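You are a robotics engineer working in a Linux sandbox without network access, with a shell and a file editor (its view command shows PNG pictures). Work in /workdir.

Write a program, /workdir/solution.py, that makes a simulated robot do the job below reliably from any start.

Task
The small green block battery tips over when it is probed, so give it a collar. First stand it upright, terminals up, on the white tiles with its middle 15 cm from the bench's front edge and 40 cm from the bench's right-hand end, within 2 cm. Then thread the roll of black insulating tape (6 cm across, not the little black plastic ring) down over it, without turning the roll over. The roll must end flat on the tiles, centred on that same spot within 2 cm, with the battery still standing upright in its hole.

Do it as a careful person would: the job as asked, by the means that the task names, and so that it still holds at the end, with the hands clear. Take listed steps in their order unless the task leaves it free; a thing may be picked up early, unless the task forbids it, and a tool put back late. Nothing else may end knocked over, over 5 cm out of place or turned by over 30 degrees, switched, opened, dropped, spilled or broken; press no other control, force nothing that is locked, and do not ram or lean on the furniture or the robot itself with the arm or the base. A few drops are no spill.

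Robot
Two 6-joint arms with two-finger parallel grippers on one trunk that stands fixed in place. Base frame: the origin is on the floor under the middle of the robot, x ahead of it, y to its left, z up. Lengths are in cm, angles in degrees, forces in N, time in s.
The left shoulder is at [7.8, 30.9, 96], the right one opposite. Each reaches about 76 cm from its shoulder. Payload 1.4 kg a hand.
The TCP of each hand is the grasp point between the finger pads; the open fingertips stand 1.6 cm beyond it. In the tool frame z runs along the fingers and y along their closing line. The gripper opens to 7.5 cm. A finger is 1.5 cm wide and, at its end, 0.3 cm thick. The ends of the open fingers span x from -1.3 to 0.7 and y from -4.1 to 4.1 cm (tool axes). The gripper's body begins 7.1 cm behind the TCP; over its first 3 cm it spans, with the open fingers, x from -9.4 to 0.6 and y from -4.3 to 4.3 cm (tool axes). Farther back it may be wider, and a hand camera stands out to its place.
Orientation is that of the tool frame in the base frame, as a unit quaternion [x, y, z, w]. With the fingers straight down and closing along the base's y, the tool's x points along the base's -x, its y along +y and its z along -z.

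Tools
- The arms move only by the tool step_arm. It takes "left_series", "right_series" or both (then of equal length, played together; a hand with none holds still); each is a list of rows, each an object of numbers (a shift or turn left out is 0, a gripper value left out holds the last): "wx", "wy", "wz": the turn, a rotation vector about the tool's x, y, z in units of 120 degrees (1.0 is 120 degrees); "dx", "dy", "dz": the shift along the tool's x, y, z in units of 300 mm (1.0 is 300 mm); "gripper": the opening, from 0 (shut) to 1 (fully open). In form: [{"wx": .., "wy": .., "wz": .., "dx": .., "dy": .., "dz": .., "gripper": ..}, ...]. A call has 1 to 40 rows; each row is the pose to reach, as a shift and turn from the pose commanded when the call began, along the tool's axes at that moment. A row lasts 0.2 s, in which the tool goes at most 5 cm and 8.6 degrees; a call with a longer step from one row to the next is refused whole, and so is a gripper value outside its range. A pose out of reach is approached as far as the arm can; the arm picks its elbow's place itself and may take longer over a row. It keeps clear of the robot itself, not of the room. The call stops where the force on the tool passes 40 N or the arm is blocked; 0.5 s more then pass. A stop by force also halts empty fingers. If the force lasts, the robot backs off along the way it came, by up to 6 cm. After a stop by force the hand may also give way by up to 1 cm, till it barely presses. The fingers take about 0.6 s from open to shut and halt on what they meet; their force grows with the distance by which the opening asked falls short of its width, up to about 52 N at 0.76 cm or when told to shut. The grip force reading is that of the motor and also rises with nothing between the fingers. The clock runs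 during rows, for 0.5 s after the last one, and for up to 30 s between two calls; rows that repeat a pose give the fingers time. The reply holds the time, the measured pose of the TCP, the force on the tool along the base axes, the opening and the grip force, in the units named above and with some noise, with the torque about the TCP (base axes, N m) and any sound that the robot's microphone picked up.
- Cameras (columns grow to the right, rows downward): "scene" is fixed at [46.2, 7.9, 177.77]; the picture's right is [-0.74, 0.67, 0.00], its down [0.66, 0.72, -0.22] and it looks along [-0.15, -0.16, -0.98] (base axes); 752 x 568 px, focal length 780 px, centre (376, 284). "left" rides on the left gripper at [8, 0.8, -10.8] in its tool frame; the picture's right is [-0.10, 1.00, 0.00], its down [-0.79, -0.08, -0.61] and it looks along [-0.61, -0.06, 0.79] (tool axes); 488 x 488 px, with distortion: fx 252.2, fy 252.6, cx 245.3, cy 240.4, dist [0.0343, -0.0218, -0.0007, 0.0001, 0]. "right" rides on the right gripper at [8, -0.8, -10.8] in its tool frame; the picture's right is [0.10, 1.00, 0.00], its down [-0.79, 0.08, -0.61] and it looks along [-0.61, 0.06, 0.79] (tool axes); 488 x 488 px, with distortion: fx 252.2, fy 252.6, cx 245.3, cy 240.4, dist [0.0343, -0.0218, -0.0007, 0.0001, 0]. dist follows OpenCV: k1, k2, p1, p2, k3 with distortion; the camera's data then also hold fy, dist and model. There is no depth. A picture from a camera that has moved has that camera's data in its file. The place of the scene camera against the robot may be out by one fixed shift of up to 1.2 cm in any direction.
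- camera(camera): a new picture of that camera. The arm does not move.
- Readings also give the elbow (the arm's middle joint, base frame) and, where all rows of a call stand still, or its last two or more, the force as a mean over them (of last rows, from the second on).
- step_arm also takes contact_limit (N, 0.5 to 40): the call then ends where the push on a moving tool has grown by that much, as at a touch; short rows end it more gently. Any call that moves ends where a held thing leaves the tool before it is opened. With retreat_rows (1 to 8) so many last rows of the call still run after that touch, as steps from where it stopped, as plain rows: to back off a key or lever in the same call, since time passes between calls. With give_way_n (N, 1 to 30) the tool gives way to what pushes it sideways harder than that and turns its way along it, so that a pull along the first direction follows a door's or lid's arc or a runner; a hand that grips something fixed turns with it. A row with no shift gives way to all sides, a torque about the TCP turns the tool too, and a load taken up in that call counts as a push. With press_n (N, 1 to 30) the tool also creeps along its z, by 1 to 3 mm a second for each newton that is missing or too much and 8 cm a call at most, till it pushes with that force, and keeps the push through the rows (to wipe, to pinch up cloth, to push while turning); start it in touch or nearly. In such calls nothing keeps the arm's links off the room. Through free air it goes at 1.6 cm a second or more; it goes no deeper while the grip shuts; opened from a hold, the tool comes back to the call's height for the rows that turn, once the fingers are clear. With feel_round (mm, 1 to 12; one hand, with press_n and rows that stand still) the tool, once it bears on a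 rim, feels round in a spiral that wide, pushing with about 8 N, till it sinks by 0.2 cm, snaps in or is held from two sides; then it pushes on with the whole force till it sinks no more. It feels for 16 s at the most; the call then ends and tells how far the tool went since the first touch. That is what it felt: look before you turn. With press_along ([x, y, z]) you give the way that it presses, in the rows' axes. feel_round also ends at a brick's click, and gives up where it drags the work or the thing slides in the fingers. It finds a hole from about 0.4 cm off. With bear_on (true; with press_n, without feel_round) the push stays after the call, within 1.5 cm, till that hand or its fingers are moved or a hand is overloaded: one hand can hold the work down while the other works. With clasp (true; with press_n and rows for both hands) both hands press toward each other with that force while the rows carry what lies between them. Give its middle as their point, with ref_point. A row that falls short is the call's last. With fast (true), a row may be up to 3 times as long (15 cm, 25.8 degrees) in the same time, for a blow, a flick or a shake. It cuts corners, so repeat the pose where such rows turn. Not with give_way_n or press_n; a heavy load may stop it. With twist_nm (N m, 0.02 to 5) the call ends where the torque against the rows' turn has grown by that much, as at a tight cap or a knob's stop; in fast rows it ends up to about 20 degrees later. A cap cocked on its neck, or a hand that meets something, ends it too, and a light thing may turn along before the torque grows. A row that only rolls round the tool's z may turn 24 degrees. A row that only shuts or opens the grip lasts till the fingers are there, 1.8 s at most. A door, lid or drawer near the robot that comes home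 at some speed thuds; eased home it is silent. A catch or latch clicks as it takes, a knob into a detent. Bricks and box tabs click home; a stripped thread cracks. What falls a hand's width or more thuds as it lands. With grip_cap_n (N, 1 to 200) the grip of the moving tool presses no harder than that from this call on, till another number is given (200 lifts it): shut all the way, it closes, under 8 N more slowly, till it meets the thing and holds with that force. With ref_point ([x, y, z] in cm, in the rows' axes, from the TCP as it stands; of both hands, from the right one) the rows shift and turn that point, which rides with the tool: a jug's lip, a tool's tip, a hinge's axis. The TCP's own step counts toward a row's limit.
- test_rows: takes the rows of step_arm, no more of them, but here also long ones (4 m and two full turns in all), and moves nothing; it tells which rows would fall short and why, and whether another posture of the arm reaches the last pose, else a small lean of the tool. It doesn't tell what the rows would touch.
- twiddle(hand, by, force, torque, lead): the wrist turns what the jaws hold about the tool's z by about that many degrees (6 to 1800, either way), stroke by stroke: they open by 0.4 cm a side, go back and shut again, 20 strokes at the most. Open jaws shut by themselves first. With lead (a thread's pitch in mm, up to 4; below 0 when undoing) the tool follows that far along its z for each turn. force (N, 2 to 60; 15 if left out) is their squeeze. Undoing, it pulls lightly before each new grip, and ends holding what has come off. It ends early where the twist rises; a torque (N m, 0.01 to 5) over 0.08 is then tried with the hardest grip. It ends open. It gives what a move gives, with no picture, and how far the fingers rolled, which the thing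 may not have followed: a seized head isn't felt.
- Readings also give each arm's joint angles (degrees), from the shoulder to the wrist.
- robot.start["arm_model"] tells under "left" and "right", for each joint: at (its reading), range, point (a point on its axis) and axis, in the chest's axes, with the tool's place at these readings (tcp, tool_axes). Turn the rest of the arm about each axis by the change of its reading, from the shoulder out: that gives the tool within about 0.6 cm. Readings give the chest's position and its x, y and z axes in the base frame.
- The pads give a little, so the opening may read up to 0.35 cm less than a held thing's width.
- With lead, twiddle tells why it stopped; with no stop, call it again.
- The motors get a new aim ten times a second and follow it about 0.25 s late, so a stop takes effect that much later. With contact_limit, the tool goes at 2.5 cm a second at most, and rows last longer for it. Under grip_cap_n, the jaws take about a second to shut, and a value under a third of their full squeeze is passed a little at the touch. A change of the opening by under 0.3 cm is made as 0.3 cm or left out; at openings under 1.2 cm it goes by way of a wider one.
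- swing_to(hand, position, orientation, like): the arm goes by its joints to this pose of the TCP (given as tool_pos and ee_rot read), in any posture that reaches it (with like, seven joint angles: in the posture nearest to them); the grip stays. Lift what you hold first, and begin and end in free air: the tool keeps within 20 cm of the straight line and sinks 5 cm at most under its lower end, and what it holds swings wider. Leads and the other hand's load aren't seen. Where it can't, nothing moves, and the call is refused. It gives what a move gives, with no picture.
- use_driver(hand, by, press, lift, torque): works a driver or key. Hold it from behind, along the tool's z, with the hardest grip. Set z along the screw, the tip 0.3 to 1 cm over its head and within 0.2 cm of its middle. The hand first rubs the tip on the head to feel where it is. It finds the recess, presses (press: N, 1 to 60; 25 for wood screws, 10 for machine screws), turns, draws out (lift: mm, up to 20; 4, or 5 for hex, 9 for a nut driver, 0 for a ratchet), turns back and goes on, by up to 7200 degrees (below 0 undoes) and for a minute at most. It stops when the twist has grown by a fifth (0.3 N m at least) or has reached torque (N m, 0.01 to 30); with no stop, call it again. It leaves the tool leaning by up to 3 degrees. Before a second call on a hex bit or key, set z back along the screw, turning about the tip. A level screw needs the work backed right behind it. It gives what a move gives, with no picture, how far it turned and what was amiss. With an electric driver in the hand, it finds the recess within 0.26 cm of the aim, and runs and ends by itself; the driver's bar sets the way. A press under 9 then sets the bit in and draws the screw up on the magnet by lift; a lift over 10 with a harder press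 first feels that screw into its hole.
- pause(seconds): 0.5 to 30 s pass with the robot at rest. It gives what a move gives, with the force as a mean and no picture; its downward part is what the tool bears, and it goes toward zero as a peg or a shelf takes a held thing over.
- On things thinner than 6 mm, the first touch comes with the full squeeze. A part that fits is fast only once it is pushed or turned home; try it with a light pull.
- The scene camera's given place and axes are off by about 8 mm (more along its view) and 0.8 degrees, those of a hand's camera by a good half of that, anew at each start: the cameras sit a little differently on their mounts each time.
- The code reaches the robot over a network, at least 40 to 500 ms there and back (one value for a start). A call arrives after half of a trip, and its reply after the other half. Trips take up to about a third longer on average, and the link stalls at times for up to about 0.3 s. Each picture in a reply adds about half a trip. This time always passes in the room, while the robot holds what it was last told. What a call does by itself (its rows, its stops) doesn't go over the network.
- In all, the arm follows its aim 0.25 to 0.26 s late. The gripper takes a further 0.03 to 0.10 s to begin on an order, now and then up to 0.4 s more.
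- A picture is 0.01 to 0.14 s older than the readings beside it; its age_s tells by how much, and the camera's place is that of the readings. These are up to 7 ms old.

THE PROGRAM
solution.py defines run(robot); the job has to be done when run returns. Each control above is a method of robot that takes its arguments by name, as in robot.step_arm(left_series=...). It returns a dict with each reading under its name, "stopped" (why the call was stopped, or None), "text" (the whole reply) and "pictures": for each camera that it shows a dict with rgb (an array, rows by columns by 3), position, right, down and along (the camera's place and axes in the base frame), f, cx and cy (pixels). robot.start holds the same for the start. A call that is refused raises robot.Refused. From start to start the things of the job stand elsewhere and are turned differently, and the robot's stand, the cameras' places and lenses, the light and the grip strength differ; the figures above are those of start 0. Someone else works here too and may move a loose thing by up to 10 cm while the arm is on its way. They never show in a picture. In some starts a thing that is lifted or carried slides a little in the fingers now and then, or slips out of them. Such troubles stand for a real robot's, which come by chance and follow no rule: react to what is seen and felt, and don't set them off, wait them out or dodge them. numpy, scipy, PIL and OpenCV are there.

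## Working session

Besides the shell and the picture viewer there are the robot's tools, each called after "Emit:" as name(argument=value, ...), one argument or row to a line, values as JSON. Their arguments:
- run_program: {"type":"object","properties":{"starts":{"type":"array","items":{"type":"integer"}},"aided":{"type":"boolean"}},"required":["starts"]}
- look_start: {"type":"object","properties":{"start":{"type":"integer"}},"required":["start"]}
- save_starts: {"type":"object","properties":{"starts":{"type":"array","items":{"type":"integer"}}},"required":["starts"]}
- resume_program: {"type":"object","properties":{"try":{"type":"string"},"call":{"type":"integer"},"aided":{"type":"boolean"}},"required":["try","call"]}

Start 0 reads:
time_s: 0.0
left_tool_pos: [27.9, 43.76, 99.9]
left_ee_rot: [-0.001, 1.0, 0.005, 0.0]
left_contact_force: [-0.7, -0.2, -0.1]
left_wrist_torque: [0.02, -0.02, -0.01]
left_finger_gap: 7.5
left_grip_force: 0.1
left_joint angles: [-27.4, 5.2, 0.0, 94.8, 79.7, 90.5, -27.2]
left_elbow: [9.89, 32.01, 122.3]
right_tool_pos: [29.25, -15.88, 100.08]
right_ee_rot: [0.0, 1.0, 0.004, -0.001]
right_contact_force: [0.6, 0.3, 0.1]
right_wrist_torque: [0.01, 0.04, 0.03]
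right_finger_gap: 7.5
right_grip_force: 0.0
right_joint angles: [26.8, 8.3, 0.0, 90.9, 80.6, 89.6, 26.8]
right_elbow: [11.2, -27.42, 122.11]
chest position: [0.01, -0.01, 96.0]
chest axes: [[1.0, -0.0002, 0.0], [0.0002, 1.0, 0.0], [0.0, 0.0, 1.0]]
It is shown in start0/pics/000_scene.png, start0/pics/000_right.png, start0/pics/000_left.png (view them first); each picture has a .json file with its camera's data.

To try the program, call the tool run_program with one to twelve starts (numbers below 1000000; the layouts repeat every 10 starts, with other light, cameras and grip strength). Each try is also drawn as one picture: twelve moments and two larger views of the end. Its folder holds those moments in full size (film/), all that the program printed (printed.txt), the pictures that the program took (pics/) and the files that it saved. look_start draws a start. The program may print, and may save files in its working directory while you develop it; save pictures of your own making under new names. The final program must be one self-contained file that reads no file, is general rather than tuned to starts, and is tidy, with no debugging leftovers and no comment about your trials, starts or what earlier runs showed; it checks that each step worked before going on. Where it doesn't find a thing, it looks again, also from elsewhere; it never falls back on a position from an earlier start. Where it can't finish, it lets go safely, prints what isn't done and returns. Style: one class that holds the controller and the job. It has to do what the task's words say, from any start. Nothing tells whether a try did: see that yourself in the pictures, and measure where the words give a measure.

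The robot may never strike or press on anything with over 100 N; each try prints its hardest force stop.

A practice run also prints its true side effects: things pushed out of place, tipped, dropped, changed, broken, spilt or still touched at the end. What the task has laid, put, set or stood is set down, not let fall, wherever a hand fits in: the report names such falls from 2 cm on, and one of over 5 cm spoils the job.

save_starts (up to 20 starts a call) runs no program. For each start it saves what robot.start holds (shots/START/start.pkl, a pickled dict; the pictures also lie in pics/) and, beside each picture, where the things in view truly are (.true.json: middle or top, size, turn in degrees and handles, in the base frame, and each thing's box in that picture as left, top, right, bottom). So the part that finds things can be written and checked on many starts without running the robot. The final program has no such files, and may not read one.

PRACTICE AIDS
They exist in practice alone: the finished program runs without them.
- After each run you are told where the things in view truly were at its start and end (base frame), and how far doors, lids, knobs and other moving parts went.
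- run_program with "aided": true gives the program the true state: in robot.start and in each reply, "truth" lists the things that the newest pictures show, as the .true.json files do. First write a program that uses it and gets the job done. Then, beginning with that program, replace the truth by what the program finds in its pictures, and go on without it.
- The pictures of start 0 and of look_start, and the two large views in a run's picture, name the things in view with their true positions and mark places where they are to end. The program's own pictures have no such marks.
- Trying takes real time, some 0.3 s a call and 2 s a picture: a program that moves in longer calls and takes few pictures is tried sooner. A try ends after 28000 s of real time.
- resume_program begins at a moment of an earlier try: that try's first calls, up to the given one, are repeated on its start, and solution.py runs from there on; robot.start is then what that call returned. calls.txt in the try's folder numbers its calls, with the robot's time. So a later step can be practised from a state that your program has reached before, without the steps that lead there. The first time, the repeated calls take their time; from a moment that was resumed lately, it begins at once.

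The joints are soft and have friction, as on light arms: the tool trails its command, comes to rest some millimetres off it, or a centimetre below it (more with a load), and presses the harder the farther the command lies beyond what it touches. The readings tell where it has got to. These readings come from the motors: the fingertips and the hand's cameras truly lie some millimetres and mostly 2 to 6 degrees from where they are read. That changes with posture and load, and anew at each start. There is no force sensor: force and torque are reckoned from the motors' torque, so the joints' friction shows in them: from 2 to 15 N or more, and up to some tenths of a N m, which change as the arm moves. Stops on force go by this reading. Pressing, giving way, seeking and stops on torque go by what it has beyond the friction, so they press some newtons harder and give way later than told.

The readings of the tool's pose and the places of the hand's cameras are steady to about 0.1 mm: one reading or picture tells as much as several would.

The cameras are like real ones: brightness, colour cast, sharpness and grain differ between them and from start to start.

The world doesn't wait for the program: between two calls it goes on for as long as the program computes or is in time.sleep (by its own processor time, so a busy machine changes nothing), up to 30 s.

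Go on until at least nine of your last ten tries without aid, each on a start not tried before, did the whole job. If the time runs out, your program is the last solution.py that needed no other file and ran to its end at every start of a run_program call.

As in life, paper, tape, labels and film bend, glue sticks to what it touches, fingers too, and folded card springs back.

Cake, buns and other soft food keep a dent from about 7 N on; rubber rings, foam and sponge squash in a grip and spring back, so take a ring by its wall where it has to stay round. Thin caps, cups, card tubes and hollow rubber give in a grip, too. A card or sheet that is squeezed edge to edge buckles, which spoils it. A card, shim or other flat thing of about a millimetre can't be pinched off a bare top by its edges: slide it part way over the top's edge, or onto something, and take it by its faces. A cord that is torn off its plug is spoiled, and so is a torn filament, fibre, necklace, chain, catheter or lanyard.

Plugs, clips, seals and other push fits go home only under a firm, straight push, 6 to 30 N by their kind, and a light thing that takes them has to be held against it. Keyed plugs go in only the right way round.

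```bash
cd /workdir; ls -laR . | head -50; cat start0/pics/*.json; nproc; free -g; python3 -V; pip list 2>/dev/null | head -60
```

```text
.:
total 16
drwxr-xr-x  4 agent agent 4096 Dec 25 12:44 .
drwxr-xr-x 22 root  root  4096 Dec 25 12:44 ..
drwxr-xr-x  2 agent agent 4096 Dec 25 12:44 pics
drwxr-xr-x  3 agent agent 4096 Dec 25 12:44 start0

./pics:
total 8
drwxr-xr-x 2 agent agent 4096 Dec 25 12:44 .
drwxr-xr-x 4 agent agent 4096 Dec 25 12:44 ..

./start0:
total 12
drwxr-xr-x 3 agent agent 4096 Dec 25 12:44 .
drwxr-xr-x 4 agent agent 4096 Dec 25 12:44 ..
drwxr-xr-x 2 agent agent 4096 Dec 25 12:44 pics

./start0/pics:
total 1204
drwxr-xr-x 2 agent agent   4096 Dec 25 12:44 .
drwxr-xr-x 3 agent agent   4096 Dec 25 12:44 ..
-rw-r--r-- 1 agent agent    272 Jan  1  1970 000_left.json
-rw-r--r-- 1 agent agent 304655 Jan  1  1970 000_left.png
-rw-r--r-- 1 agent agent    275 Jan  1  1970 000_right.json
-rw-r--r-- 1 agent agent 297772 Jan  1  1970 000_right.png
-rw-r--r-- 1 agent agent    192 Jan  1  1970 000_scene.json
-rw-r--r-- 1 agent agent 604150 Jan  1  1970 000_scene.png
{"position": [19.93, 44.4, 110.78], "right": [0.0947, 0.9955, 0.0083], "down": [0.7872, -0.08, 0.6115], "along": [0.6093, -0.0513, -0.7912], "f": 252.2, "cx": 245.3, "cy": 240.4, "fy": 252.6, "dist": [0.0343, -0.0218, -0.0007, 0.0001, 0], "model": "radial", "age_s": 0.02}{"position": [21.26, -16.82, 110.86], "right": [-0.0981, 0.9952, 0.007], "down": [0.7874, 0.0734, 0.6122], "along": [0.6086, 0.0655, -0.7907], "f": 252.2, "cx": 245.3, "cy": 240.4, "fy": 252.6, "dist": [0.0343, -0.0218, -0.0007, 0.0001, 0], "model": "radial", "age_s": 0.037}{"position": [46.2, 7.9, 177.77], "right": [-0.7395, 0.6732, 0.0], "down": [0.6564, 0.7211, -0.2218], "along": [-0.1493, -0.164, -0.9751], "f": 780.3, "cx": 376.0, "cy":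 284.0, "age_s": 0.026}2
               total        used        free      shared  buff/cache   available
Mem:               3           0           3           0           0           3
Swap:              0           0           0
Python 3.13.15
```

View /workdir/start0/pics/000_scene.png

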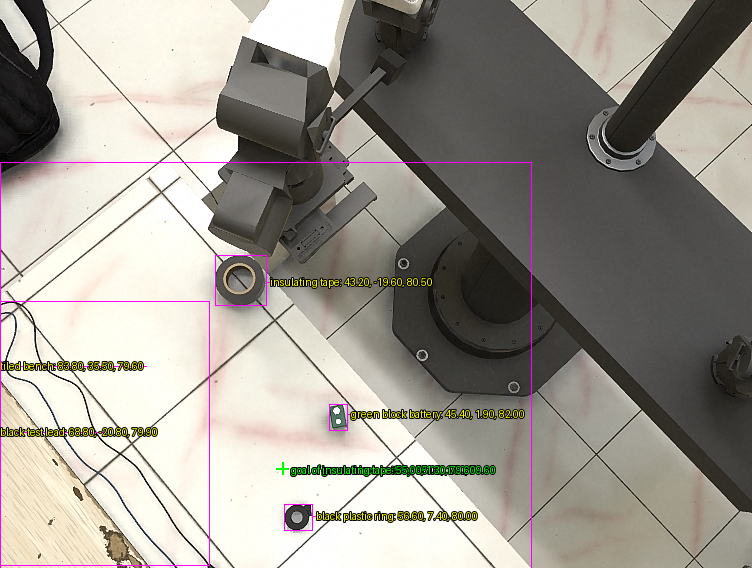

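View /workdir/start0/pics/000_right.png

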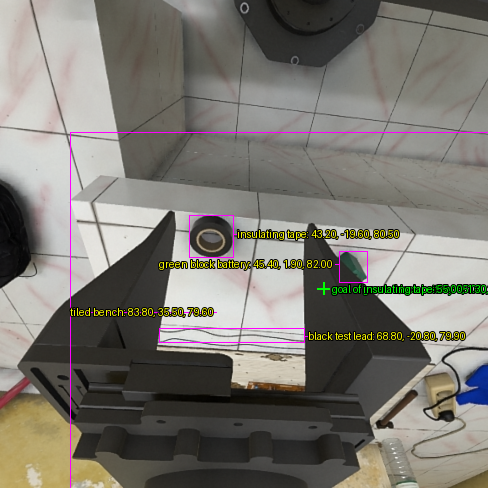

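View /workdir/start0/pics/000_left.png

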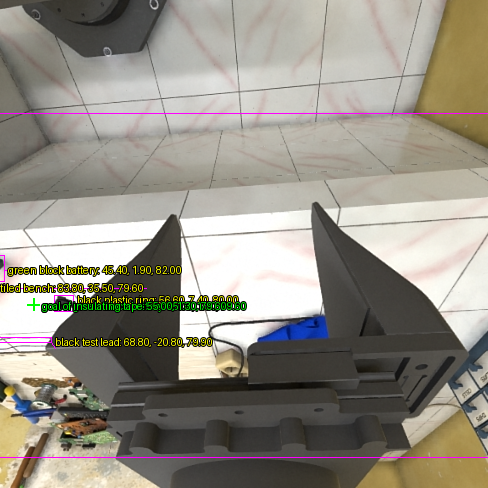

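Emit:
save_starts(
  starts=[0,1,2,3,4,5,6,7,8,9,10,11,12,13,14,15,16,17,18,19],
)

```text
shots/0: start.pkl, pics/000_scene.true.json, pics/000_right.true.json, pics/000_left.true.json
shots/1: start.pkl, pics/000_scene.true.json, pics/000_right.true.json, pics/000_left.true.json
shots/2: start.pkl, pics/000_scene.true.json, pics/000_right.true.json, pics/000_left.true.json
shots/3: start.pkl, pics/000_scene.true.json, pics/000_right.true.json, pics/000_left.true.json
shots/4: start.pkl, pics/000_scene.true.json, pics/000_right.true.json, pics/000_left.true.json
shots/5: start.pkl, pics/000_scene.true.json, pics/000_right.true.json, pics/000_left.true.json
shots/6: start.pkl, pics/000_scene.true.json, pics/000_right.true.json, pics/000_left.true.json
shots/7: start.pkl, pics/000_scene.true.json, pics/000_right.true.json, pics/000_left.true.json
shots/8: start.pkl, pics/000_scene.true.json, pics/000_right.true.json, pics/000_left.true.json
shots/9: start.pkl, pics/000_scene.true.json, pics/000_right.true.json, pics/000_left.true.json
shots/10: start.pkl, pics/000_scene.true.json, pics/000_right.true.json, pics/000_left.true.json
shots/11: start.pkl, pics/000_scene.true.json, pics/000_right.true.json, pics/000_left.true.json
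shots/12: start.pkl, pics/000_scene.true.json, pics/000_right.true.json, pics/000_left.true.json
shots/13: start.pkl, pics/000_scene.true.json, pics/000_right.true.json, pics/000_left.true.json
shots/14: start.pkl, pics/000_scene.true.json, pics/000_right.true.json, pics/000_left.true.json
shots/15: start.pkl, pics/000_scene.true.json, pics/000_right.true.json, pics/000_left.true.json
shots/16: start.pkl, pics/000_scene.true.json, pics/000_right.true.json, pics/000_left.true.json
shots/17: start.pkl, pics/000_scene.true.json, pics/000_right.true.json, pics/000_left.true.json
shots/18: start.pkl, pics/000_scene.true.json, pics/000_right.true.json, pics/000_left.true.json
shots/19: start.pkl, pics/000_scene.true.json, pics/000_right.true.json, pics/000_left.true.json
```

```bash
cd /workdir; ls -R shots/0; cat shots/0/pics/000_scene.true.json; echo; python3 -c "
import pickle,numpy as np
s=pickle.load(open('shots/0/start.pkl','rb'))
def show(d,ind=0):
    for k,v in d.items():
        if isinstance(v,dict):
            print(' '*ind+k+':'); show(v,ind+2)
        elif isinstance(v,np.ndarray) and v.size>20: print(' '*ind+k,v.shape,v.dtype)
        else: print(' '*ind+k,repr(v))
show(s)
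"; python3 -c "import cv2,scipy,numpy,PIL;print(cv2.__version__,scipy.__version__,numpy.__version__,PIL.__version__)"; python3 -c "import matplotlib"
```

```text
shots/0:
pics
start.pkl

shots/0/pics:
000_left.json
000_left.png
000_left.true.json
000_right.json
000_right.png
000_right.true.json
000_scene.json
000_scene.png
000_scene.true.json
{"time_s": 0.0, "things": [{"name": "green block battery", "centre": [45.4, 1.9, 82.0], "size": [2.6, 1.8, 4.8], "yaw": 59.0, "tilt": 0, "foot_top_z": [79.6, 84.4], "box": [329, 404, 347, 430]}, {"name": "tiled bench", "top": [83.8, 35.5, 79.6], "size": [149.0, 87.5], "yaw": -90.0, "box": [0, 162, 531, 568]}, {"name": "insulating tape", "centre": [43.2, -19.6, 80.5], "size": [6.2, 6.2, 1.9], "yaw": -95.0, "tilt": 0, "foot_top_z": [79.6, 81.5], "box": [215, 255, 266, 305]}, {"name": "black plastic ring", "centre": [56.6, 7.4, 80.0], "size": [3.0, 3.7, 0.8], "yaw": -90.0, "tilt": 0, "foot_top_z": [79.6, 80.4], "box": [284, 504, 312, 530]}, {"name": "black test lead", "centre": [68.8, -20.8, 79.9], "corners": [[76.7, -36.9, 82.0], [68.4, 4.5, 80.0], [68.4, 4.5, 80.0], [67.3, -37.5, 79.7]], "top_z": 82.0, "box": [0, 301, 209, 565]}]}
stopped None
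text 'time_s: 0.0\nleft_tool_pos: [27.9, 43.76, 99.9]\nleft_ee_rot: [-0.001, 1.0, 0.005, 0.0]\nleft_contact_force: [-0.7, -0.2, -0.1]\nleft_wrist_torque: [0.02, -0.02, -0.01]\nleft_finger_gap: 7.5\nleft_grip_force: 0.1\nleft_joint angles: [-27.4, 5.2, 0.0, 94.8, 79.7, 90.5, -27.2]\nleft_elbow: [9.89, 32.01, 122.3]\nright_tool_pos: [29.25, -15.88, 100.08]\nright_ee_rot: [0.0, 1.0, 0.004, -0.001]\nright_contact_force: [0.6, 0.3, 0.1]\nright_wrist_torque: [0.01, 0.04, 0.03]\nright_finger_gap: 7.5\nright_grip_force: 0.0\nright_joint angles: [26.8, 8.3, 0.0, 90.9, 80.6, 89.6, 26.8]\nright_elbow: [11.2, -27.42, 122.11]\nchest position: [0.01, -0.01, 96.0]\nchest axes: [[1.0, -0.0002, 0.0], [0.0002, 1.0, 0.0], [0.0, 0.0, 1.0]]'
time_s 0.0
left_tool_pos [27.9, 43.76, 99.9]
left_ee_rot [-0.001, 1.0, 0.005, 0.0]
left_contact_force [-0.7, -0.2, -0.1]
left_wrist_torque [0.02, -0.02, -0.01]
left_finger_gap 7.5
left_grip_force 0.1
left_joint angles [-27.4, 5.2, 0.0, 94.8, 79.7, 90.5, -27.2]
left_elbow [9.89, 32.01, 122.3]
right_tool_pos [29.25, -15.88, 100.08]
right_ee_rot [0.0, 1.0, 0.004, -0.001]
right_contact_force [0.6, 0.3, 0.1]
right_wrist_torque [0.01, 0.04, 0.03]
right_finger_gap 7.5
right_grip_force 0.0
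right_joint angles [26.8, 8.3, 0.0, 90.9, 80.6, 89.6, 26.8]
right_elbow [11.2, -27.42, 122.11]
chest position [0.01, -0.01, 96.0]
chest axes [[1.0, -0.0002, 0.0], [0.0002, 1.0, 0.0], [0.0, 0.0, 1.0]]
pictures:
  scene:
    position array([ 46.2 ,   7.9 , 177.77])
    right array([-0.7395,  0.6732,  0.    ])
    down array([ 0.6564,  0.7211, -0.2218])
    along array([-0.1493, -0.164 , -0.9751])
    f 780.3
    cx 376.0
    cy 284.0
    age_s 0.026
    rgb (568, 752, 3) uint8
  right:
    position array([ 21.26, -16.82, 110.86])
    right array([-0.0981,  0.9952,  0.007 ])
    down array([0.7874, 0.0734, 0.6122])
    along array([ 0.6086,  0.0655, -0.7907])
    f 252.2
    cx 245.3
    cy 240.4
    fy 252.6
    dist array([ 0.0343, -0.0218, -0.0007,  0.0001,  0.    ])
    model 'radial'
    age_s 0.037
    rgb (488, 488, 3) uint8
  left:
    position array([ 19.93,  44.4 , 110.78])
    right array([0.0947, 0.9955, 0.0083])
    down array([ 0.7872, -0.08  ,  0.6115])
    along array([ 0.6093, -0.0513, -0.7912])
    f 252.2
    cx 245.3
    cy 240.4
    fy 252.6
    dist array([ 0.0343, -0.0218, -0.0007,  0.0001,  0.    ])
    model 'radial'
    age_s 0.02
    rgb (488, 488, 3) uint8
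arm_model:
  left:
    at [-27.37, 5.22, 0.0, 94.83, 79.7, 90.52, -27.21]
    range [[-148.0, 173.0], [-88.0, 118.0], [0.0, 0.0], [2.0, 175.0], [-88.0, 88.0], [2.0, 178.0], [-118.0, 118.0]]
    point [[6.0, 30.0, -4.09], [7.78, 30.92, 0.0], [7.78, 30.92, 0.0], [9.91, 32.02, 26.29], [32.27, 43.59, 27.92], [35.8, 45.43, 20.54], [32.29, 43.65, 16.99]]
    axis [[0.0, 0.0, -1.0], [-0.4597, 0.8881, 0.0], [0.0, 0.0, 0.0], [-0.4597, 0.8881, 0.0], [-0.4597, 0.8881, 0.0], [0.8881, 0.4597, 0.0044], [0.0003, -0.0101, 1.0]]
    slides [False, False, False, False, False, False, False]
    tcp [27.89, 43.77, 3.89]
    tool_axes [[-1.0, -0.0027, 0.0003], [-0.0027, 0.9999, 0.0101], [-0.0003, 0.0101, -1.0]]
  right:
    at [26.82, 8.32, 0.0, 90.93, 80.58, 89.55, 26.79]
    range [[-148.0, 173.0], [-88.0, 118.0], [0.0, 0.0], [2.0, 175.0], [-88.0, 88.0], [2.0, 178.0], [-118.0, 118.0]]
    point [[6.0, -30.0, -4.09], [7.78, -29.1, 0.0], [7.78, -29.1, 0.0], [11.19, -27.37, 26.12], [33.63, -16.03, 28.1], [37.18, -14.24, 20.72], [33.65, -15.99, 17.17]]
    axis [[0.0, 0.0, 1.0], [-0.4512, 0.8924, 0.0], [0.0, 0.0, 0.0], [-0.4512, 0.8924, 0.0], [-0.4512, 0.8924, 0.0], [-0.8924, -0.4512, -0.0029], [-0.001, 0.0083, -1.0]]
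    slides [False, False, False, False, False, False, False]
    tcp [29.24, -15.88, 4.08]
    tool_axes [[-1.0, -0.0005, 0.001], [-0.0005, 1.0, 0.0083], [-0.001, 0.0083, -1.0]]
4.12.0 1.16.1 2.3.5 12.3.0Traceback (most recent call last):
  File "<string>", line 1, in <module>
    import matplotlib
ModuleNotFoundError: No module named 'matplotlib'
```

```bash
cd /workdir; python3 -c "
import json,pickle
for i in range(20):
    t=json.load(open(f'shots/{i}/pics/000_scene.true.json'))
    s=pickle.load(open(f'shots/{i}/start.pkl','rb'))
    print(i, s['left_tool_pos'], s['right_tool_pos'], s['pictures']['scene']['position'], s['pictures']['scene']['f'])
    print(json.dumps(t))
"
```

```text
0 [27.9, 43.76, 99.9] [29.25, -15.88, 100.08] [ 46.2    7.9  177.77] 780.3
{"time_s": 0.0, "things": [{"name": "green block battery", "centre": [45.4, 1.9, 82.0], "size": [2.6, 1.8, 4.8], "yaw": 59.0, "tilt": 0, "foot_top_z": [79.6, 84.4], "box": [329, 404, 347, 430]}, {"name": "tiled bench", "top": [83.8, 35.5, 79.6], "size": [149.0, 87.5], "yaw": -90.0, "box": [0, 162, 531, 568]}, {"name": "insulating tape", "centre": [43.2, -19.6, 80.5], "size": [6.2, 6.2, 1.9], "yaw": -95.0, "tilt": 0, "foot_top_z": [79.6, 81.5], "box": [215, 255, 266, 305]}, {"name": "black plastic ring", "centre": [56.6, 7.4, 80.0], "size": [3.0, 3.7, 0.8], "yaw": -90.0, "tilt": 0, "foot_top_z": [79.6, 80.4], "box": [284, 504, 312, 530]}, {"name": "black test lead", "centre": [68.8, -20.8, 79.9], "corners": [[76.7, -36.9, 82.0], [68.4, 4.5, 80.0], [68.4, 4.5, 80.0], [67.3, -37.5, 79.7]], "top_z": 82.0, "box": [0, 301, 209, 565]}]}
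1 [23.48, 49.34, 100.05] [27.05, -4.26, 100.16] [ 53.92  29.3  171.3 ] 780.3
{"time_s": 0.0, "things": [{"name": "green block battery", "centre": [43.3, 22.8, 82.0], "size": [2.6, 1.8, 4.8], "yaw": -79.0, "tilt": 0, "foot_top_z": [79.6, 84.4], "box": [392, 447, 419, 477]}, {"name": "insulating tape", "centre": [56.6, 4.9, 80.5], "size": [6.2, 6.2, 1.9], "yaw": 99.0, "tilt": 0, "foot_top_z": [79.6, 81.5], "box": [196, 391, 251, 445]}, {"name": "black plastic ring", "centre": [51.6, 29.6, 80.0], "size": [3.0, 3.7, 0.8], "yaw": -90.0, "tilt": 0, "foot_top_z": [79.6, 80.4], "box": [371, 547, 400, 568]}, {"name": "black test probe", "centre": [63.3, 5.1, 80.2], "size": [11.2, 1.4, 1.4], "yaw": 91.0, "tilt": 2, "foot_top_z": [79.3, 81.1], "box": [150, 419, 206, 492]}, {"name": "red test probe", "centre": [66.9, 3.6, 80.2], "size": [11.2, 1.4, 1.4], "yaw": 87.0, "tilt": 2, "foot_top_z": [79.3, 81.1], "box": [121, 426, 170, 504]}]}
2 [30.76, 12.83, 100.12] [29.79, -15.78, 102.93] [  6.88  -3.39 159.69] 759.9
{"time_s": 0.0, "things": [{"name": "green block battery", "centre": [40.5, 6.6, 82.0], "size": [2.6, 1.8, 4.8], "yaw": -177.0, "tilt": 0, "foot_top_z": [79.6, 84.4], "box": [312, 211, 331, 248]}, {"name": "insulating tape", "centre": [34.3, -8.2, 80.5], "size": [6.2, 6.2, 1.9], "yaw": -59.0, "tilt": 0, "foot_top_z": [79.6, 81.5], "box": [425, 262, 484, 322]}, {"name": "black plastic ring", "centre": [40.4, 12.0, 80.0], "size": [3.0, 3.7, 0.8], "yaw": -90.0, "tilt": 0, "foot_top_z": [79.6, 80.4], "box": [275, 224, 289, 251]}, {"name": "black test probe", "centre": [58.3, 0.1, 80.2], "size": [11.2, 1.4, 1.4], "yaw": 91.0, "tilt": 2, "foot_top_z": [79.3, 81.1], "box": [343, 95, 435, 107]}, {"name": "red test probe", "centre": [61.9, -1.4, 80.2], "size": [11.2, 1.4, 1.4], "yaw":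 87.0, "tilt": 2, "foot_top_z": [79.3, 81.1], "box": [356, 69, 448, 84]}, {"name": "black test lead", "centre": [58.8, -30.8, 79.9], "corners": [[66.7, -46.9, 82.0], [58.4, -5.5, 80.0], [58.4, -5.5, 80.0], [57.3, -47.5, 79.7]], "top_z": 82.0, "box": [435, 103, 510, 108]}, {"name": "blue test lead", "centre": [61.5, -31.3, 79.9], "corners": [[66.8, -46.3, 82.0], [61.6, -7.0, 80.0], [61.6, -7.0, 80.0], [58.1, -46.5, 79.7]], "top_z": 82.0, "box": [448, 81, 569, 89]}]}
3 [24.81, 48.11, 99.93] [25.89, -8.61, 100.1] [ 35.51   3.78 180.18] 742.4
{"time_s": 0.0, "things": [{"name": "green block battery", "centre": [42.6, 25.2, 82.0], "size": [2.6, 1.8, 4.8], "yaw": -49.0, "tilt": 0, "foot_top_z": [79.6, 84.4], "box": [355, 211, 378, 237]}, {"name": "tiled bench", "top": [83.8, 35.5, 79.6], "size": [149.0, 87.5], "yaw": -90.0, "box": [271, 0, 752, 568]}, {"name": "insulating tape", "centre": [53.0, -13.5, 80.5], "size": [6.2, 6.2, 1.9], "yaw": 96.0, "tilt": 0, "foot_top_z": [79.6, 81.5], "box": [506, 452, 557, 502]}, {"name": "black plastic ring", "centre": [49.8, 22.0, 80.0], "size": [3.0, 3.7, 0.8], "yaw": -90.0, "tilt": 0, "foot_top_z": [79.6, 80.4], "box": [411, 221, 437, 243]}]}
4 [26.08, 46.83, 99.93] [30.5, -14.45, 100.41] [ 20.6   20.02 170.8 ] 705.7
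{"time_s": 0.0, "things": [{"name": "green block battery", "centre": [51.9, 15.5, 82.0], "size": [2.6, 1.8, 4.8], "yaw": -53.0, "tilt": 0, "foot_top_z": [79.6, 84.4], "box": [322, 229, 345, 261]}, {"name": "tiled bench", "top": [83.8, 25.5, 79.6], "size": [149.0, 87.5], "yaw": -90.0, "box": [0, 0, 752, 443]}, {"name": "insulating tape", "centre": [46.6, -4.1, 80.5], "size": [6.2, 6.2, 1.9], "yaw": -75.0, "tilt": 0, "foot_top_z": [79.6, 81.5], "box": [461, 217, 509, 265]}, {"name": "black plastic ring", "centre": [56.6, 22.6, 80.0], "size": [3.0, 3.7, 0.8], "yaw": -90.0, "tilt": 0, "foot_top_z": [79.6, 80.4], "box": [262, 221, 285, 247]}]}
5 [30.11, 14.55, 100.1] [30.83, -12.18, 100.13] [ 53.62   3.19 162.02] 780.3
{"time_s": 0.0, "things": [{"name": "green block battery", "centre": [51.4, 10.5, 82.0], "size": [2.6, 1.8, 4.8], "yaw": -84.0, "tilt": 0, "foot_top_z": [79.6, 84.4], "box": [446, 489, 477, 511]}, {"name": "insulating tape", "centre": [45.2, 6.8, 80.5], "size": [6.2, 6.2, 1.9], "yaw": 72.0, "tilt": 0, "foot_top_z": [79.6, 81.5], "box": [409, 400, 470, 461]}, {"name": "black plastic ring", "centre": [51.6, 30.3, 80.0], "size": [3.0, 3.7, 0.8], "yaw": -90.0, "tilt": 0, "foot_top_z": [79.6, 80.4], "box": [634, 537, 666, 568]}, {"name": "black test probe", "centre": [63.3, 0.1, 80.2], "size": [11.2, 1.4, 1.4], "yaw": 91.0, "tilt": 2, "foot_top_z": [79.3, 81.1]}, {"name": "red test probe", "centre": [66.9, -1.4, 80.2], "size": [11.2, 1.4, 1.4], "yaw": 87.0, "tilt": 2, "foot_top_z": [79.3, 81.1]}, {"name": "black test lead", "centre": [63.8, -30.8, 79.9], "corners": [[71.7, -46.9, 82.0], [63.4, -5.5, 80.0], [63.4, -5.5, 80.0], [62.3, -47.5, 79.7]], "top_z": 82.0, "box": [0, 489, 247, 568]}]}
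6 [22.05, 50.8, 99.94] [27.08, -3.47, 100.12] [ 48.9    0.82 168.51] 780.3
{"time_s": 0.0, "things": [{"name": "green block battery", "centre": [45.4, 27.3, 82.0], "size": [2.6, 1.8, 4.8], "yaw": -85.0, "tilt": 0, "foot_top_z": [79.6, 84.4], "box": [541, 292, 576, 324]}, {"name": "insulating tape", "centre": [41.7, 9.0, 80.5], "size": [6.2, 6.2, 1.9], "yaw": 104.0, "tilt": 0, "foot_top_z": [79.6, 81.5], "box": [377, 345, 433, 402]}, {"name": "black plastic ring", "centre": [51.6, 31.7, 80.0], "size": [3.0, 3.7, 0.8], "yaw": -90.0, "tilt": 0, "foot_top_z": [79.6, 80.4], "box": [607, 322, 635, 351]}, {"name": "black test probe", "centre": [63.3, 5.1, 80.2], "size": [11.2, 1.4, 1.4], "yaw": 91.0, "tilt": 2, "foot_top_z": [79.3, 81.1], "box": [475, 531, 531, 568]}]}
7 [30.89, 13.07, 97.12] [34.11, -19.68, 97.11] [ 16.95   1.16 159.46] 780.3
{"time_s": 0.0, "things": [{"name": "green block battery", "centre": [56.0, 4.5, 82.0], "size": [2.6, 1.8, 4.8], "yaw": 17.0, "tilt": 0, "foot_top_z": [79.6, 84.4], "box": [246, 237, 275, 279]}, {"name": "tiled bench", "top": [78.8, 35.5, 79.6], "size": [149.0, 87.5], "yaw": -90.0, "box": [0, 108, 698, 553]}, {"name": "insulating tape", "centre": [54.6, -11.6, 80.5], "size": [6.2, 6.2, 1.9], "yaw": 153.0, "tilt": 0, "foot_top_z": [79.6, 81.5], "box": [379, 219, 435, 276]}, {"name": "black plastic ring", "centre": [51.6, 16.0, 80.0], "size": [3.0, 3.7, 0.8], "yaw": -90.0, "tilt": 0, "foot_top_z": [79.6, 80.4], "box": [149, 305, 178, 327]}, {"name": "black test lead", "centre": [63.8, -20.8, 79.9], "corners": [[71.7, -36.9, 82.0], [63.4, 4.5, 80.0], [63.4, 4.5, 80.0], [62.3, -37.5, 79.7]], "top_z": 82.0, "box": [253, 79, 582, 210]}, {"name": "black test probe", "centre": [63.3, 10.1, 80.2], "size": [11.2, 1.4, 1.4], "yaw": 91.0, "tilt": 2,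 "foot_top_z": [79.3, 81.1], "box": [183, 206, 254, 224]}, {"name": "blue test lead", "centre": [66.5, -21.3, 79.9], "corners": [[71.8, -36.3, 82.0], [66.6, 3.0, 80.0], [66.6, 3.0, 80.0], [63.1, -36.5, 79.7]], "top_z": 82.0, "box": [262, 79, 575, 184]}, {"name": "red test probe", "centre": [66.9, 8.6, 80.2], "size": [11.2, 1.4, 1.4], "yaw": 87.0, "tilt": 2, "foot_top_z": [79.3, 81.1], "box": [166, 180, 262, 197]}]}
8 [26.66, 6.26, 100.14] [28.68, -17.21, 100.07] [ 21.39  -9.67 165.3 ] 780.3
{"time_s": 0.0, "things": [{"name": "green block battery", "centre": [32.9, 2.8, 82.0], "size": [2.6, 1.8, 4.8], "yaw": -7.0, "tilt": 0, "foot_top_z": [79.6, 84.4], "box": [418, 211, 447, 240]}, {"name": "tiled bench", "top": [73.8, 30.5, 79.6], "size": [149.0, 87.5], "yaw": -90.0, "box": [311, 0, 752, 568]}, {"name": "insulating tape", "centre": [39.6, -11.1, 80.5], "size": [6.2, 6.2, 1.9], "yaw": 120.0, "tilt": 0, "foot_top_z": [79.6, 81.5], "box": [512, 287, 571, 331]}, {"name": "black plastic ring", "centre": [51.4, 17.0, 80.0], "size": [3.0, 3.7, 0.8], "yaw": -90.0, "tilt": 0, "foot_top_z": [79.6, 80.4], "box": [512, 35, 541, 59]}, {"name": "black test lead", "centre": [58.8, -25.8, 79.9], "corners": [[66.7, -41.9, 82.0], [58.4, -0.5, 80.0], [58.4, -0.5, 80.0], [57.3, -42.5, 79.7]], "top_z": 82.0, "box": [649, 160, 752, 382]}, {"name": "black test probe", "centre": [58.3, 5.1, 80.2], "size": [11.2, 1.4, 1.4], "yaw": 91.0, "tilt": 2, "foot_top_z": [79.3, 81.1], "box": [604, 73, 652, 161]}, {"name": "blue test lead", "centre": [61.5, -26.3, 79.9], "corners": [[66.8, -41.3, 82.0], [61.6, -2.0, 80.0], [61.6, -2.0, 80.0], [58.1, -41.5, 79.7]], "top_z": 82.0, "box": [681, 160, 752, 293]}, {"name": "red test probe", "centre": [61.9, 3.6, 80.2], "size": [11.2, 1.4, 1.4], "yaw": 87.0, "tilt":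 2, "foot_top_z": [79.3, 81.1], "box": [642, 70, 684, 161]}]}
9 [32.67, 29.7, 100.05] [26.98, -3.25, 100.12] [ 54.12  28.17 163.11] 752.0
{"time_s": 0.0, "things": [{"name": "green block battery", "centre": [45.2, 32.5, 82.0], "size": [2.6, 1.8, 4.8], "yaw": 127.0, "tilt": 0, "foot_top_z": [79.6, 84.4], "box": [449, 499, 479, 520]}, {"name": "insulating tape", "centre": [44.2, 9.0, 80.5], "size": [6.2, 6.2, 1.9], "yaw": 102.0, "tilt": 0, "foot_top_z": [79.6, 81.5], "box": [281, 333, 337, 389]}, {"name": "black plastic ring", "centre": [51.6, 36.5, 80.0], "size": [3.0, 3.7, 0.8], "yaw": -90.0, "tilt": 0, "foot_top_z": [79.6, 80.4]}, {"name": "black test probe", "centre": [63.3, 10.1, 80.2], "size": [11.2, 1.4, 1.4], "yaw": 91.0, "tilt": 2, "foot_top_z": [79.3, 81.1], "box": [159, 461, 233, 532]}]}
10 [27.93, 43.79, 99.88] [30.43, -13.86, 100.12] [ 49.66 -14.06 209.98] 780.3
{"time_s": 0.0, "things": [{"name": "green block battery", "centre": [45.4, 1.9, 82.0], "size": [2.6, 1.8, 4.8], "yaw": 59.0, "tilt": 0, "foot_top_z": [79.6, 84.4], "box": [419, 351, 438, 367]}, {"name": "tiled bench", "top": [83.8, 35.5, 79.6], "size": [149.0, 87.5], "yaw": -90.0, "box": [226, 5, 752, 568]}, {"name": "insulating tape", "centre": [43.2, -19.6, 80.5], "size": [6.2, 6.2, 1.9], "yaw": -95.0, "tilt": 0, "foot_top_z": [79.6, 81.5], "box": [306, 421, 345, 460]}, {"name": "black plastic ring", "centre": [56.6, 7.4, 80.0], "size": [3.0, 3.7, 0.8], "yaw": -90.0, "tilt": 0, "foot_top_z": [79.6, 80.4], "box": [490, 377, 509, 396]}, {"name": "black test lead", "centre": [68.8, -20.8, 79.9], "corners": [[76.7, -36.9, 82.0], [68.4, 4.5, 80.0], [68.4, 4.5, 80.0], [67.3, -37.5, 79.7]], "top_z": 82.0, "box": [410, 449, 537, 568]}]}
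11 [23.48, 49.34, 99.97] [26.71, -6.24, 100.15] [ 24.92  22.53 171.8 ] 780.3
{"time_s": 0.0, "things": [{"name": "green block battery", "centre": [43.3, 22.8, 82.0], "size": [2.6, 1.8, 4.8], "yaw": -79.0, "tilt": 0, "foot_top_z": [79.6, 84.4], "box": [236, 377, 265, 407]}, {"name": "tiled bench", "top": [78.8, 30.5, 79.6], "size": [149.0, 87.5], "yaw": -90.0, "box": [0, 0, 581, 568]}, {"name": "insulating tape", "centre": [56.6, 4.9, 80.5], "size": [6.2, 6.2, 1.9], "yaw": 99.0, "tilt": 0, "foot_top_z": [79.6, 81.5], "box": [235, 190, 287, 242]}, {"name": "black plastic ring", "centre": [51.6, 29.6, 80.0], "size": [3.0, 3.7, 0.8], "yaw": -90.0, "tilt": 0, "foot_top_z": [79.6, 80.4], "box": [147, 383, 175, 411]}, {"name": "black test probe", "centre": [63.3, 5.1, 80.2], "size": [11.2, 1.4, 1.4], "yaw": 91.0, "tilt": 2, "foot_top_z": [79.3, 81.1], "box": [192, 155, 249, 221]}]}
12 [27.6, 44.43, 99.82] [28.79, -16.66, 100.02] [ 53.73  16.58 168.34] 780.3
{"time_s": 0.0, "things": [{"name": "green block battery", "centre": [40.5, 6.6, 82.0], "size": [2.6, 1.8, 4.8], "yaw": -177.0, "tilt": 0, "foot_top_z": [79.6, 84.4], "box": [361, 460, 387, 496]}, {"name": "insulating tape", "centre": [34.3, -8.2, 80.5], "size": [6.2, 6.2, 1.9], "yaw": -59.0, "tilt": 0, "foot_top_z": [79.6, 81.5], "box": [279, 334, 333, 390]}, {"name": "black plastic ring", "centre": [40.4, 12.0, 80.0], "size": [3.0, 3.7, 0.8], "yaw": -90.0, "tilt": 0, "foot_top_z": [79.6, 80.4], "box": [398, 498, 427, 529]}, {"name": "black test probe", "centre": [58.3, 0.1, 80.2], "size": [11.2, 1.4, 1.4], "yaw": 91.0, "tilt": 2, "foot_top_z": [79.3, 81.1], "box": [183, 546, 215, 568]}, {"name": "black test lead", "centre": [58.8, -30.8, 79.9], "corners": [[66.7, -46.9, 82.0], [58.4, -5.5, 80.0], [58.4, -5.5, 80.0], [57.3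, -47.5, 79.7]], "top_z": 82.0, "box": [0, 384, 184, 547]}, {"name": "soldering iron cord", "centre": [62.3, 45.3, 80.5], "corners": [[82.1, 28.6, 82.9], [61.5, 72.8, 79.9], [56.8, 68.2, 79.9], [59.1, 23.2, 79.9]], "top_z": 84.7}, {"name": "red test probe", "centre": [61.9, -1.4, 80.2], "size": [11.2, 1.4, 1.4], "yaw": 87.0, "tilt": 2, "foot_top_z": [79.3, 81.1], "box": [151, 562, 163, 568]}, {"name": "blue test lead", "centre": [61.5, -31.3, 79.9], "corners": [[66.8, -46.3, 82.0], [61.6, -7.0, 80.0], [61.6, -7.0, 80.0], [58.1, -46.5, 79.7]], "top_z": 82.0, "box": [0, 429, 153, 563]}, {"name": "blue rag", "centre": [67.9, 43.0, 81.0], "corners": [[76.8, 47.0, 81.9], [57.6, 53.6, 80.0], [56.7, 39.7, 81.1], [78.4, 36.2, 81.2]], "top_z": 84.9, "own_corners": [[71.0, 49.2, 79.7], [79.5, 37.4, 81.7], [69.2, 40.5, 83.4], [57.6, 53.6, 80.0]], "lies_open": 0.27}]}
13 [24.83, 48.12, 99.95] [26.14, -7.89, 100.11] [ 19.24  -3.   176.97] 709.7
{"time_s": 0.0, "things": [{"name": "green block battery", "centre": [42.6, 25.2, 82.0], "size": [2.6, 1.8, 4.8], "yaw": -49.0, "tilt": 0, "foot_top_z": [79.6, 84.4], "box": [301, 208, 322, 229]}, {"name": "tiled bench", "top": [83.8, 35.5, 79.6], "size": [149.0, 87.5], "yaw": -90.0, "box": [48, 0, 752, 526]}, {"name": "insulating tape", "centre": [53.0, -13.5, 80.5], "size": [6.2, 6.2, 1.9], "yaw": 96.0, "tilt": 0, "foot_top_z": [79.6, 81.5], "box": [545, 309, 592, 354]}, {"name": "black plastic ring", "centre": [49.8, 22.0, 80.0], "size": [3.0, 3.7, 0.8], "yaw": -90.0, "tilt": 0, "foot_top_z": [79.6, 80.4], "box": [350, 189, 372, 210]}]}
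14 [26.09, 46.87, 100.0] [25.61, -9.22, 102.69] [ 54.52   1.92 170.61] 670.9
{"time_s": 0.0, "things": [{"name": "green block battery", "centre": [51.9, 15.5, 82.0], "size": [2.6, 1.8, 4.8], "yaw": -53.0, "tilt": 0, "foot_top_z": [79.6, 84.4], "box": [445, 391, 469, 417]}, {"name": "insulating tape", "centre": [46.6, -4.1, 80.5], "size": [6.2, 6.2, 1.9], "yaw": -75.0, "tilt": 0, "foot_top_z": [79.6, 81.5], "box": [282, 387, 330, 434]}, {"name": "black plastic ring", "centre": [56.6, 22.6, 80.0], "size": [3.0, 3.7, 0.8], "yaw": -90.0, "tilt": 0, "foot_top_z": [79.6, 80.4], "box": [505, 411, 528, 438]}]}
15 [29.92, 14.7, 100.12] [30.29, -13.5, 100.12] [ 48.92  -0.7  163.32] 780.3
{"time_s": 0.0, "things": [{"name": "green block battery", "centre": [51.4, 10.5, 82.0], "size": [2.6, 1.8, 4.8], "yaw": -84.0, "tilt": 0, "foot_top_z": [79.6, 84.4], "box": [480, 449, 515, 474]}, {"name": "insulating tape", "centre": [45.2, 6.8, 80.5], "size": [6.2, 6.2, 1.9], "yaw": 72.0, "tilt": 0, "foot_top_z": [79.6, 81.5], "box": [417, 376, 479, 439]}, {"name": "black plastic ring", "centre": [51.6, 30.3, 80.0], "size": [3.0, 3.7, 0.8], "yaw": -90.0, "tilt": 0, "foot_top_z": [79.6, 80.4], "box": [667, 411, 698, 447]}, {"name": "black test probe", "centre": [63.3, 0.1, 80.2], "size": [11.2, 1.4, 1.4], "yaw": 91.0, "tilt": 2, "foot_top_z": [79.3, 81.1]}, {"name": "red test probe", "centre": [66.9, -1.4, 80.2], "size": [11.2, 1.4, 1.4], "yaw": 87.0, "tilt": 2, "foot_top_z": [79.3, 81.1]}, {"name": "black test lead", "centre": [63.8, -30.8, 79.9], "corners": [[71.7, -46.9, 82.0], [63.4, -5.5, 80.0], [63.4, -5.5, 80.0], [62.3, -47.5, 79.7]], "top_z": 82.0}]}
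16 [22.04, 50.81, 99.94] [27.05, -3.76, 100.13] [ 19.1   17.9  170.85] 700.5
{"time_s": 0.0, "things": [{"name": "green block battery", "centre": [45.4, 27.3, 82.0], "size": [2.6, 1.8, 4.8], "yaw": -85.0, "tilt": 0, "foot_top_z": [79.6, 84.4], "box": [305, 220, 327, 242]}, {"name": "tiled bench", "top": [78.8, 30.5, 79.6], "size": [149.0, 87.5], "yaw": -90.0, "box": [0, 0, 752, 338]}, {"name": "insulating tape", "centre": [41.7, 9.0, 80.5], "size": [6.2, 6.2, 1.9], "yaw": 104.0, "tilt": 0, "foot_top_z": [79.6, 81.5], "box": [428, 242, 476, 291]}, {"name": "black plastic ring", "centre": [51.6, 31.7, 80.0], "size": [3.0, 3.7, 0.8], "yaw": -90.0, "tilt": 0, "foot_top_z": [79.6, 80.4], "box": [278, 177, 300, 204]}, {"name": "black test probe", "centre": [63.3, 5.1, 80.2], "size": [11.2, 1.4, 1.4], "yaw": 91.0, "tilt": 2, "foot_top_z": [79.3, 81.1], "box": [445, 114, 523, 124]}]}
17 [31.01, 12.77, 97.29] [29.61, -15.34, 100.07] [ 22.24   7.9  161.77] 780.3
{"time_s": 0.0, "things": [{"name": "green block battery", "centre": [56.0, 4.5, 82.0], "size": [2.6, 1.8, 4.8], "yaw": 17.0, "tilt": 0, "foot_top_z": [79.6, 84.4], "box": [186, 254, 221, 292]}, {"name": "tiled bench", "top": [78.8, 35.5, 79.6], "size": [149.0, 87.5], "yaw": -90.0, "box": [0, 11, 626, 568]}, {"name": "insulating tape", "centre": [54.6, -11.6, 80.5], "size": [6.2, 6.2, 1.9], "yaw": 153.0, "tilt": 0, "foot_top_z": [79.6, 81.5], "box": [304, 179, 360, 236]}, {"name": "black plastic ring", "centre": [51.6, 16.0, 80.0], "size": [3.0, 3.7, 0.8], "yaw": -90.0, "tilt": 0, "foot_top_z": [79.6, 80.4]}, {"name": "black test probe", "centre": [63.3, 10.1, 80.2], "size": [11.2, 1.4, 1.4], "yaw": 91.0, "tilt": 2, "foot_top_z": [79.3, 81.1], "box": [84, 228, 173, 286]}, {"name": "red test probe", "centre": [66.9, 8.6, 80.2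], "size": [11.2, 1.4, 1.4], "yaw": 87.0, "tilt": 2, "foot_top_z": [79.3, 81.1], "box": [79, 200, 169, 251]}, {"name": "black test lead", "centre": [63.8, -20.8, 79.9], "corners": [[71.7, -36.9, 82.0], [63.4, 4.5, 80.0], [63.4, 4.5, 80.0], [62.3, -37.5, 79.7]], "top_z": 82.0, "box": [171, 0, 468, 231]}, {"name": "blue test lead", "centre": [66.5, -21.3, 79.9], "corners": [[71.8, -36.3, 82.0], [66.6, 3.0, 80.0], [66.6, 3.0, 80.0], [63.1, -36.5, 79.7]], "top_z": 82.0, "box": [168, 0, 457, 203]}]}
18 [26.65, 6.44, 100.16] [29.15, -16.04, 100.1] [ 45.33 -13.47 162.67] 688.0
{"time_s": 0.0, "things": [{"name": "green block battery", "centre": [32.9, 2.8, 82.0], "size": [2.6, 1.8, 4.8], "yaw": -7.0, "tilt": 0, "foot_top_z": [79.6, 84.4], "box": [434, 328, 459, 360]}, {"name": "insulating tape", "centre": [39.6, -11.1, 80.5], "size": [6.2, 6.2, 1.9], "yaw": 120.0, "tilt": 0, "foot_top_z": [79.6, 81.5], "box": [352, 426, 398, 480]}, {"name": "black plastic ring", "centre": [51.4, 17.0, 80.0], "size": [3.0, 3.7, 0.8], "yaw": -90.0, "tilt": 0, "foot_top_z": [79.6, 80.4], "box": [615, 413, 642, 442]}, {"name": "black test lead", "centre": [58.8, -25.8, 79.9], "corners": [[66.7, -41.9, 82.0], [58.4, -0.5, 80.0], [58.4, -0.5, 80.0], [57.3, -42.5, 79.7]], "top_z": 82.0, "box": [515, 556, 534, 568]}, {"name": "black test probe", "centre": [58.3, 5.1, 80.2], "size": [11.2, 1.4, 1.4], "yaw": 91.0, "tilt": 2, "foot_top_z": [79.3, 81.1], "box": [533, 505, 617, 559]}, {"name": "blue test lead", "centre": [61.5, -26.3, 79.9], "corners": [[66.8, -41.3, 82.0], [61.6, -2.0, 80.0], [61.6, -2.0, 80.0], [58.1, -41.5, 79.7]], "top_z": 82.0}, {"name": "red test probe", "centre": [61.9, 3.6, 80.2], "size": [11.2, 1.4, 1.4], "yaw": 87.0, "tilt": 2, "foot_top_z": [79.3, 81.1], "box": [573, 545, 625, 568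]}]}
19 [20.67, 51.8, 100.06] [27.23, -0.43, 100.11] [  1.49  50.64 198.99] 780.3
{"time_s": 0.0, "things": [{"name": "green block battery", "centre": [45.2, 32.5, 82.0], "size": [2.6, 1.8, 4.8], "yaw": 127.0, "tilt": 0, "foot_top_z": [79.6, 84.4], "box": [252, 304, 269, 329]}, {"name": "tiled bench", "top": [78.8, 35.5, 79.6], "size": [149.0, 87.5], "yaw": -90.0, "box": [0, 0, 586, 568]}, {"name": "insulating tape", "centre": [44.2, 9.0, 80.5], "size": [6.2, 6.2, 1.9], "yaw": 102.0, "tilt": 0, "foot_top_z": [79.6, 81.5], "box": [350, 209, 387, 247]}, {"name": "black plastic ring", "centre": [51.6, 36.5, 80.0], "size": [3.0, 3.7, 0.8], "yaw": -90.0, "tilt": 0, "foot_top_z": [79.6, 80.4], "box": [206, 301, 225, 321]}, {"name": "black test probe", "centre": [63.3, 10.1, 80.2], "size": [11.2, 1.4, 1.4], "yaw": 91.0, "tilt": 2, "foot_top_z": [79.3, 81.1], "box": [263, 144, 309, 184]}, {"name": "red test probe", "centre": [66.9, 8.6, 80.2], "size": [11.2, 1.4, 1.4], "yaw": 87.0, "tilt": 2, "foot_top_z": [79.3, 81.1], "box": [253, 128, 303, 166]}]}
```

```bash
cd /workdir; mkdir -p dev; cat > dev/mont.py <<'E'
import pickle,cv2,numpy as np,sys
def load(i): return pickle.load(open(f'/workdir/shots/{i}/start.pkl','rb'))
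def montage(ims,cols):
    h=max(i.shape[0] for i in ims);w=max(i.shape[1] for i in ims)
    rows=(len(ims)+cols-1)//cols
    M=np.zeros((rows*h,cols*w,3),np.uint8)
    for k,im in enumerate(ims):
        if im.ndim==2: im=np.dstack([im]*3)
        M[k//cols*h:k//cols*h+im.shape[0],k%cols*w:k%cols*w+im.shape[1]]=im
    return M
def save(p,im): cv2.imwrite(p,im[...,::-1] if im.ndim==3 else im)
if __name__=='__main__':
    for name,r in (('a',range(0,6)),('b',range(6,12)),('c',range(12,18))):
        ims=[]
        for i in r:
            im=load(i)['pictures']['scene']['rgb'].copy()
            cv2.putText(im,str(i),(10,30),0,1,(255,0,0),2); ims.append(im)
        save(f'/workdir/dev/m_{name}.png',montage(ims,3))
E
python3 dev/mont.py
```

```text
(no output)
```

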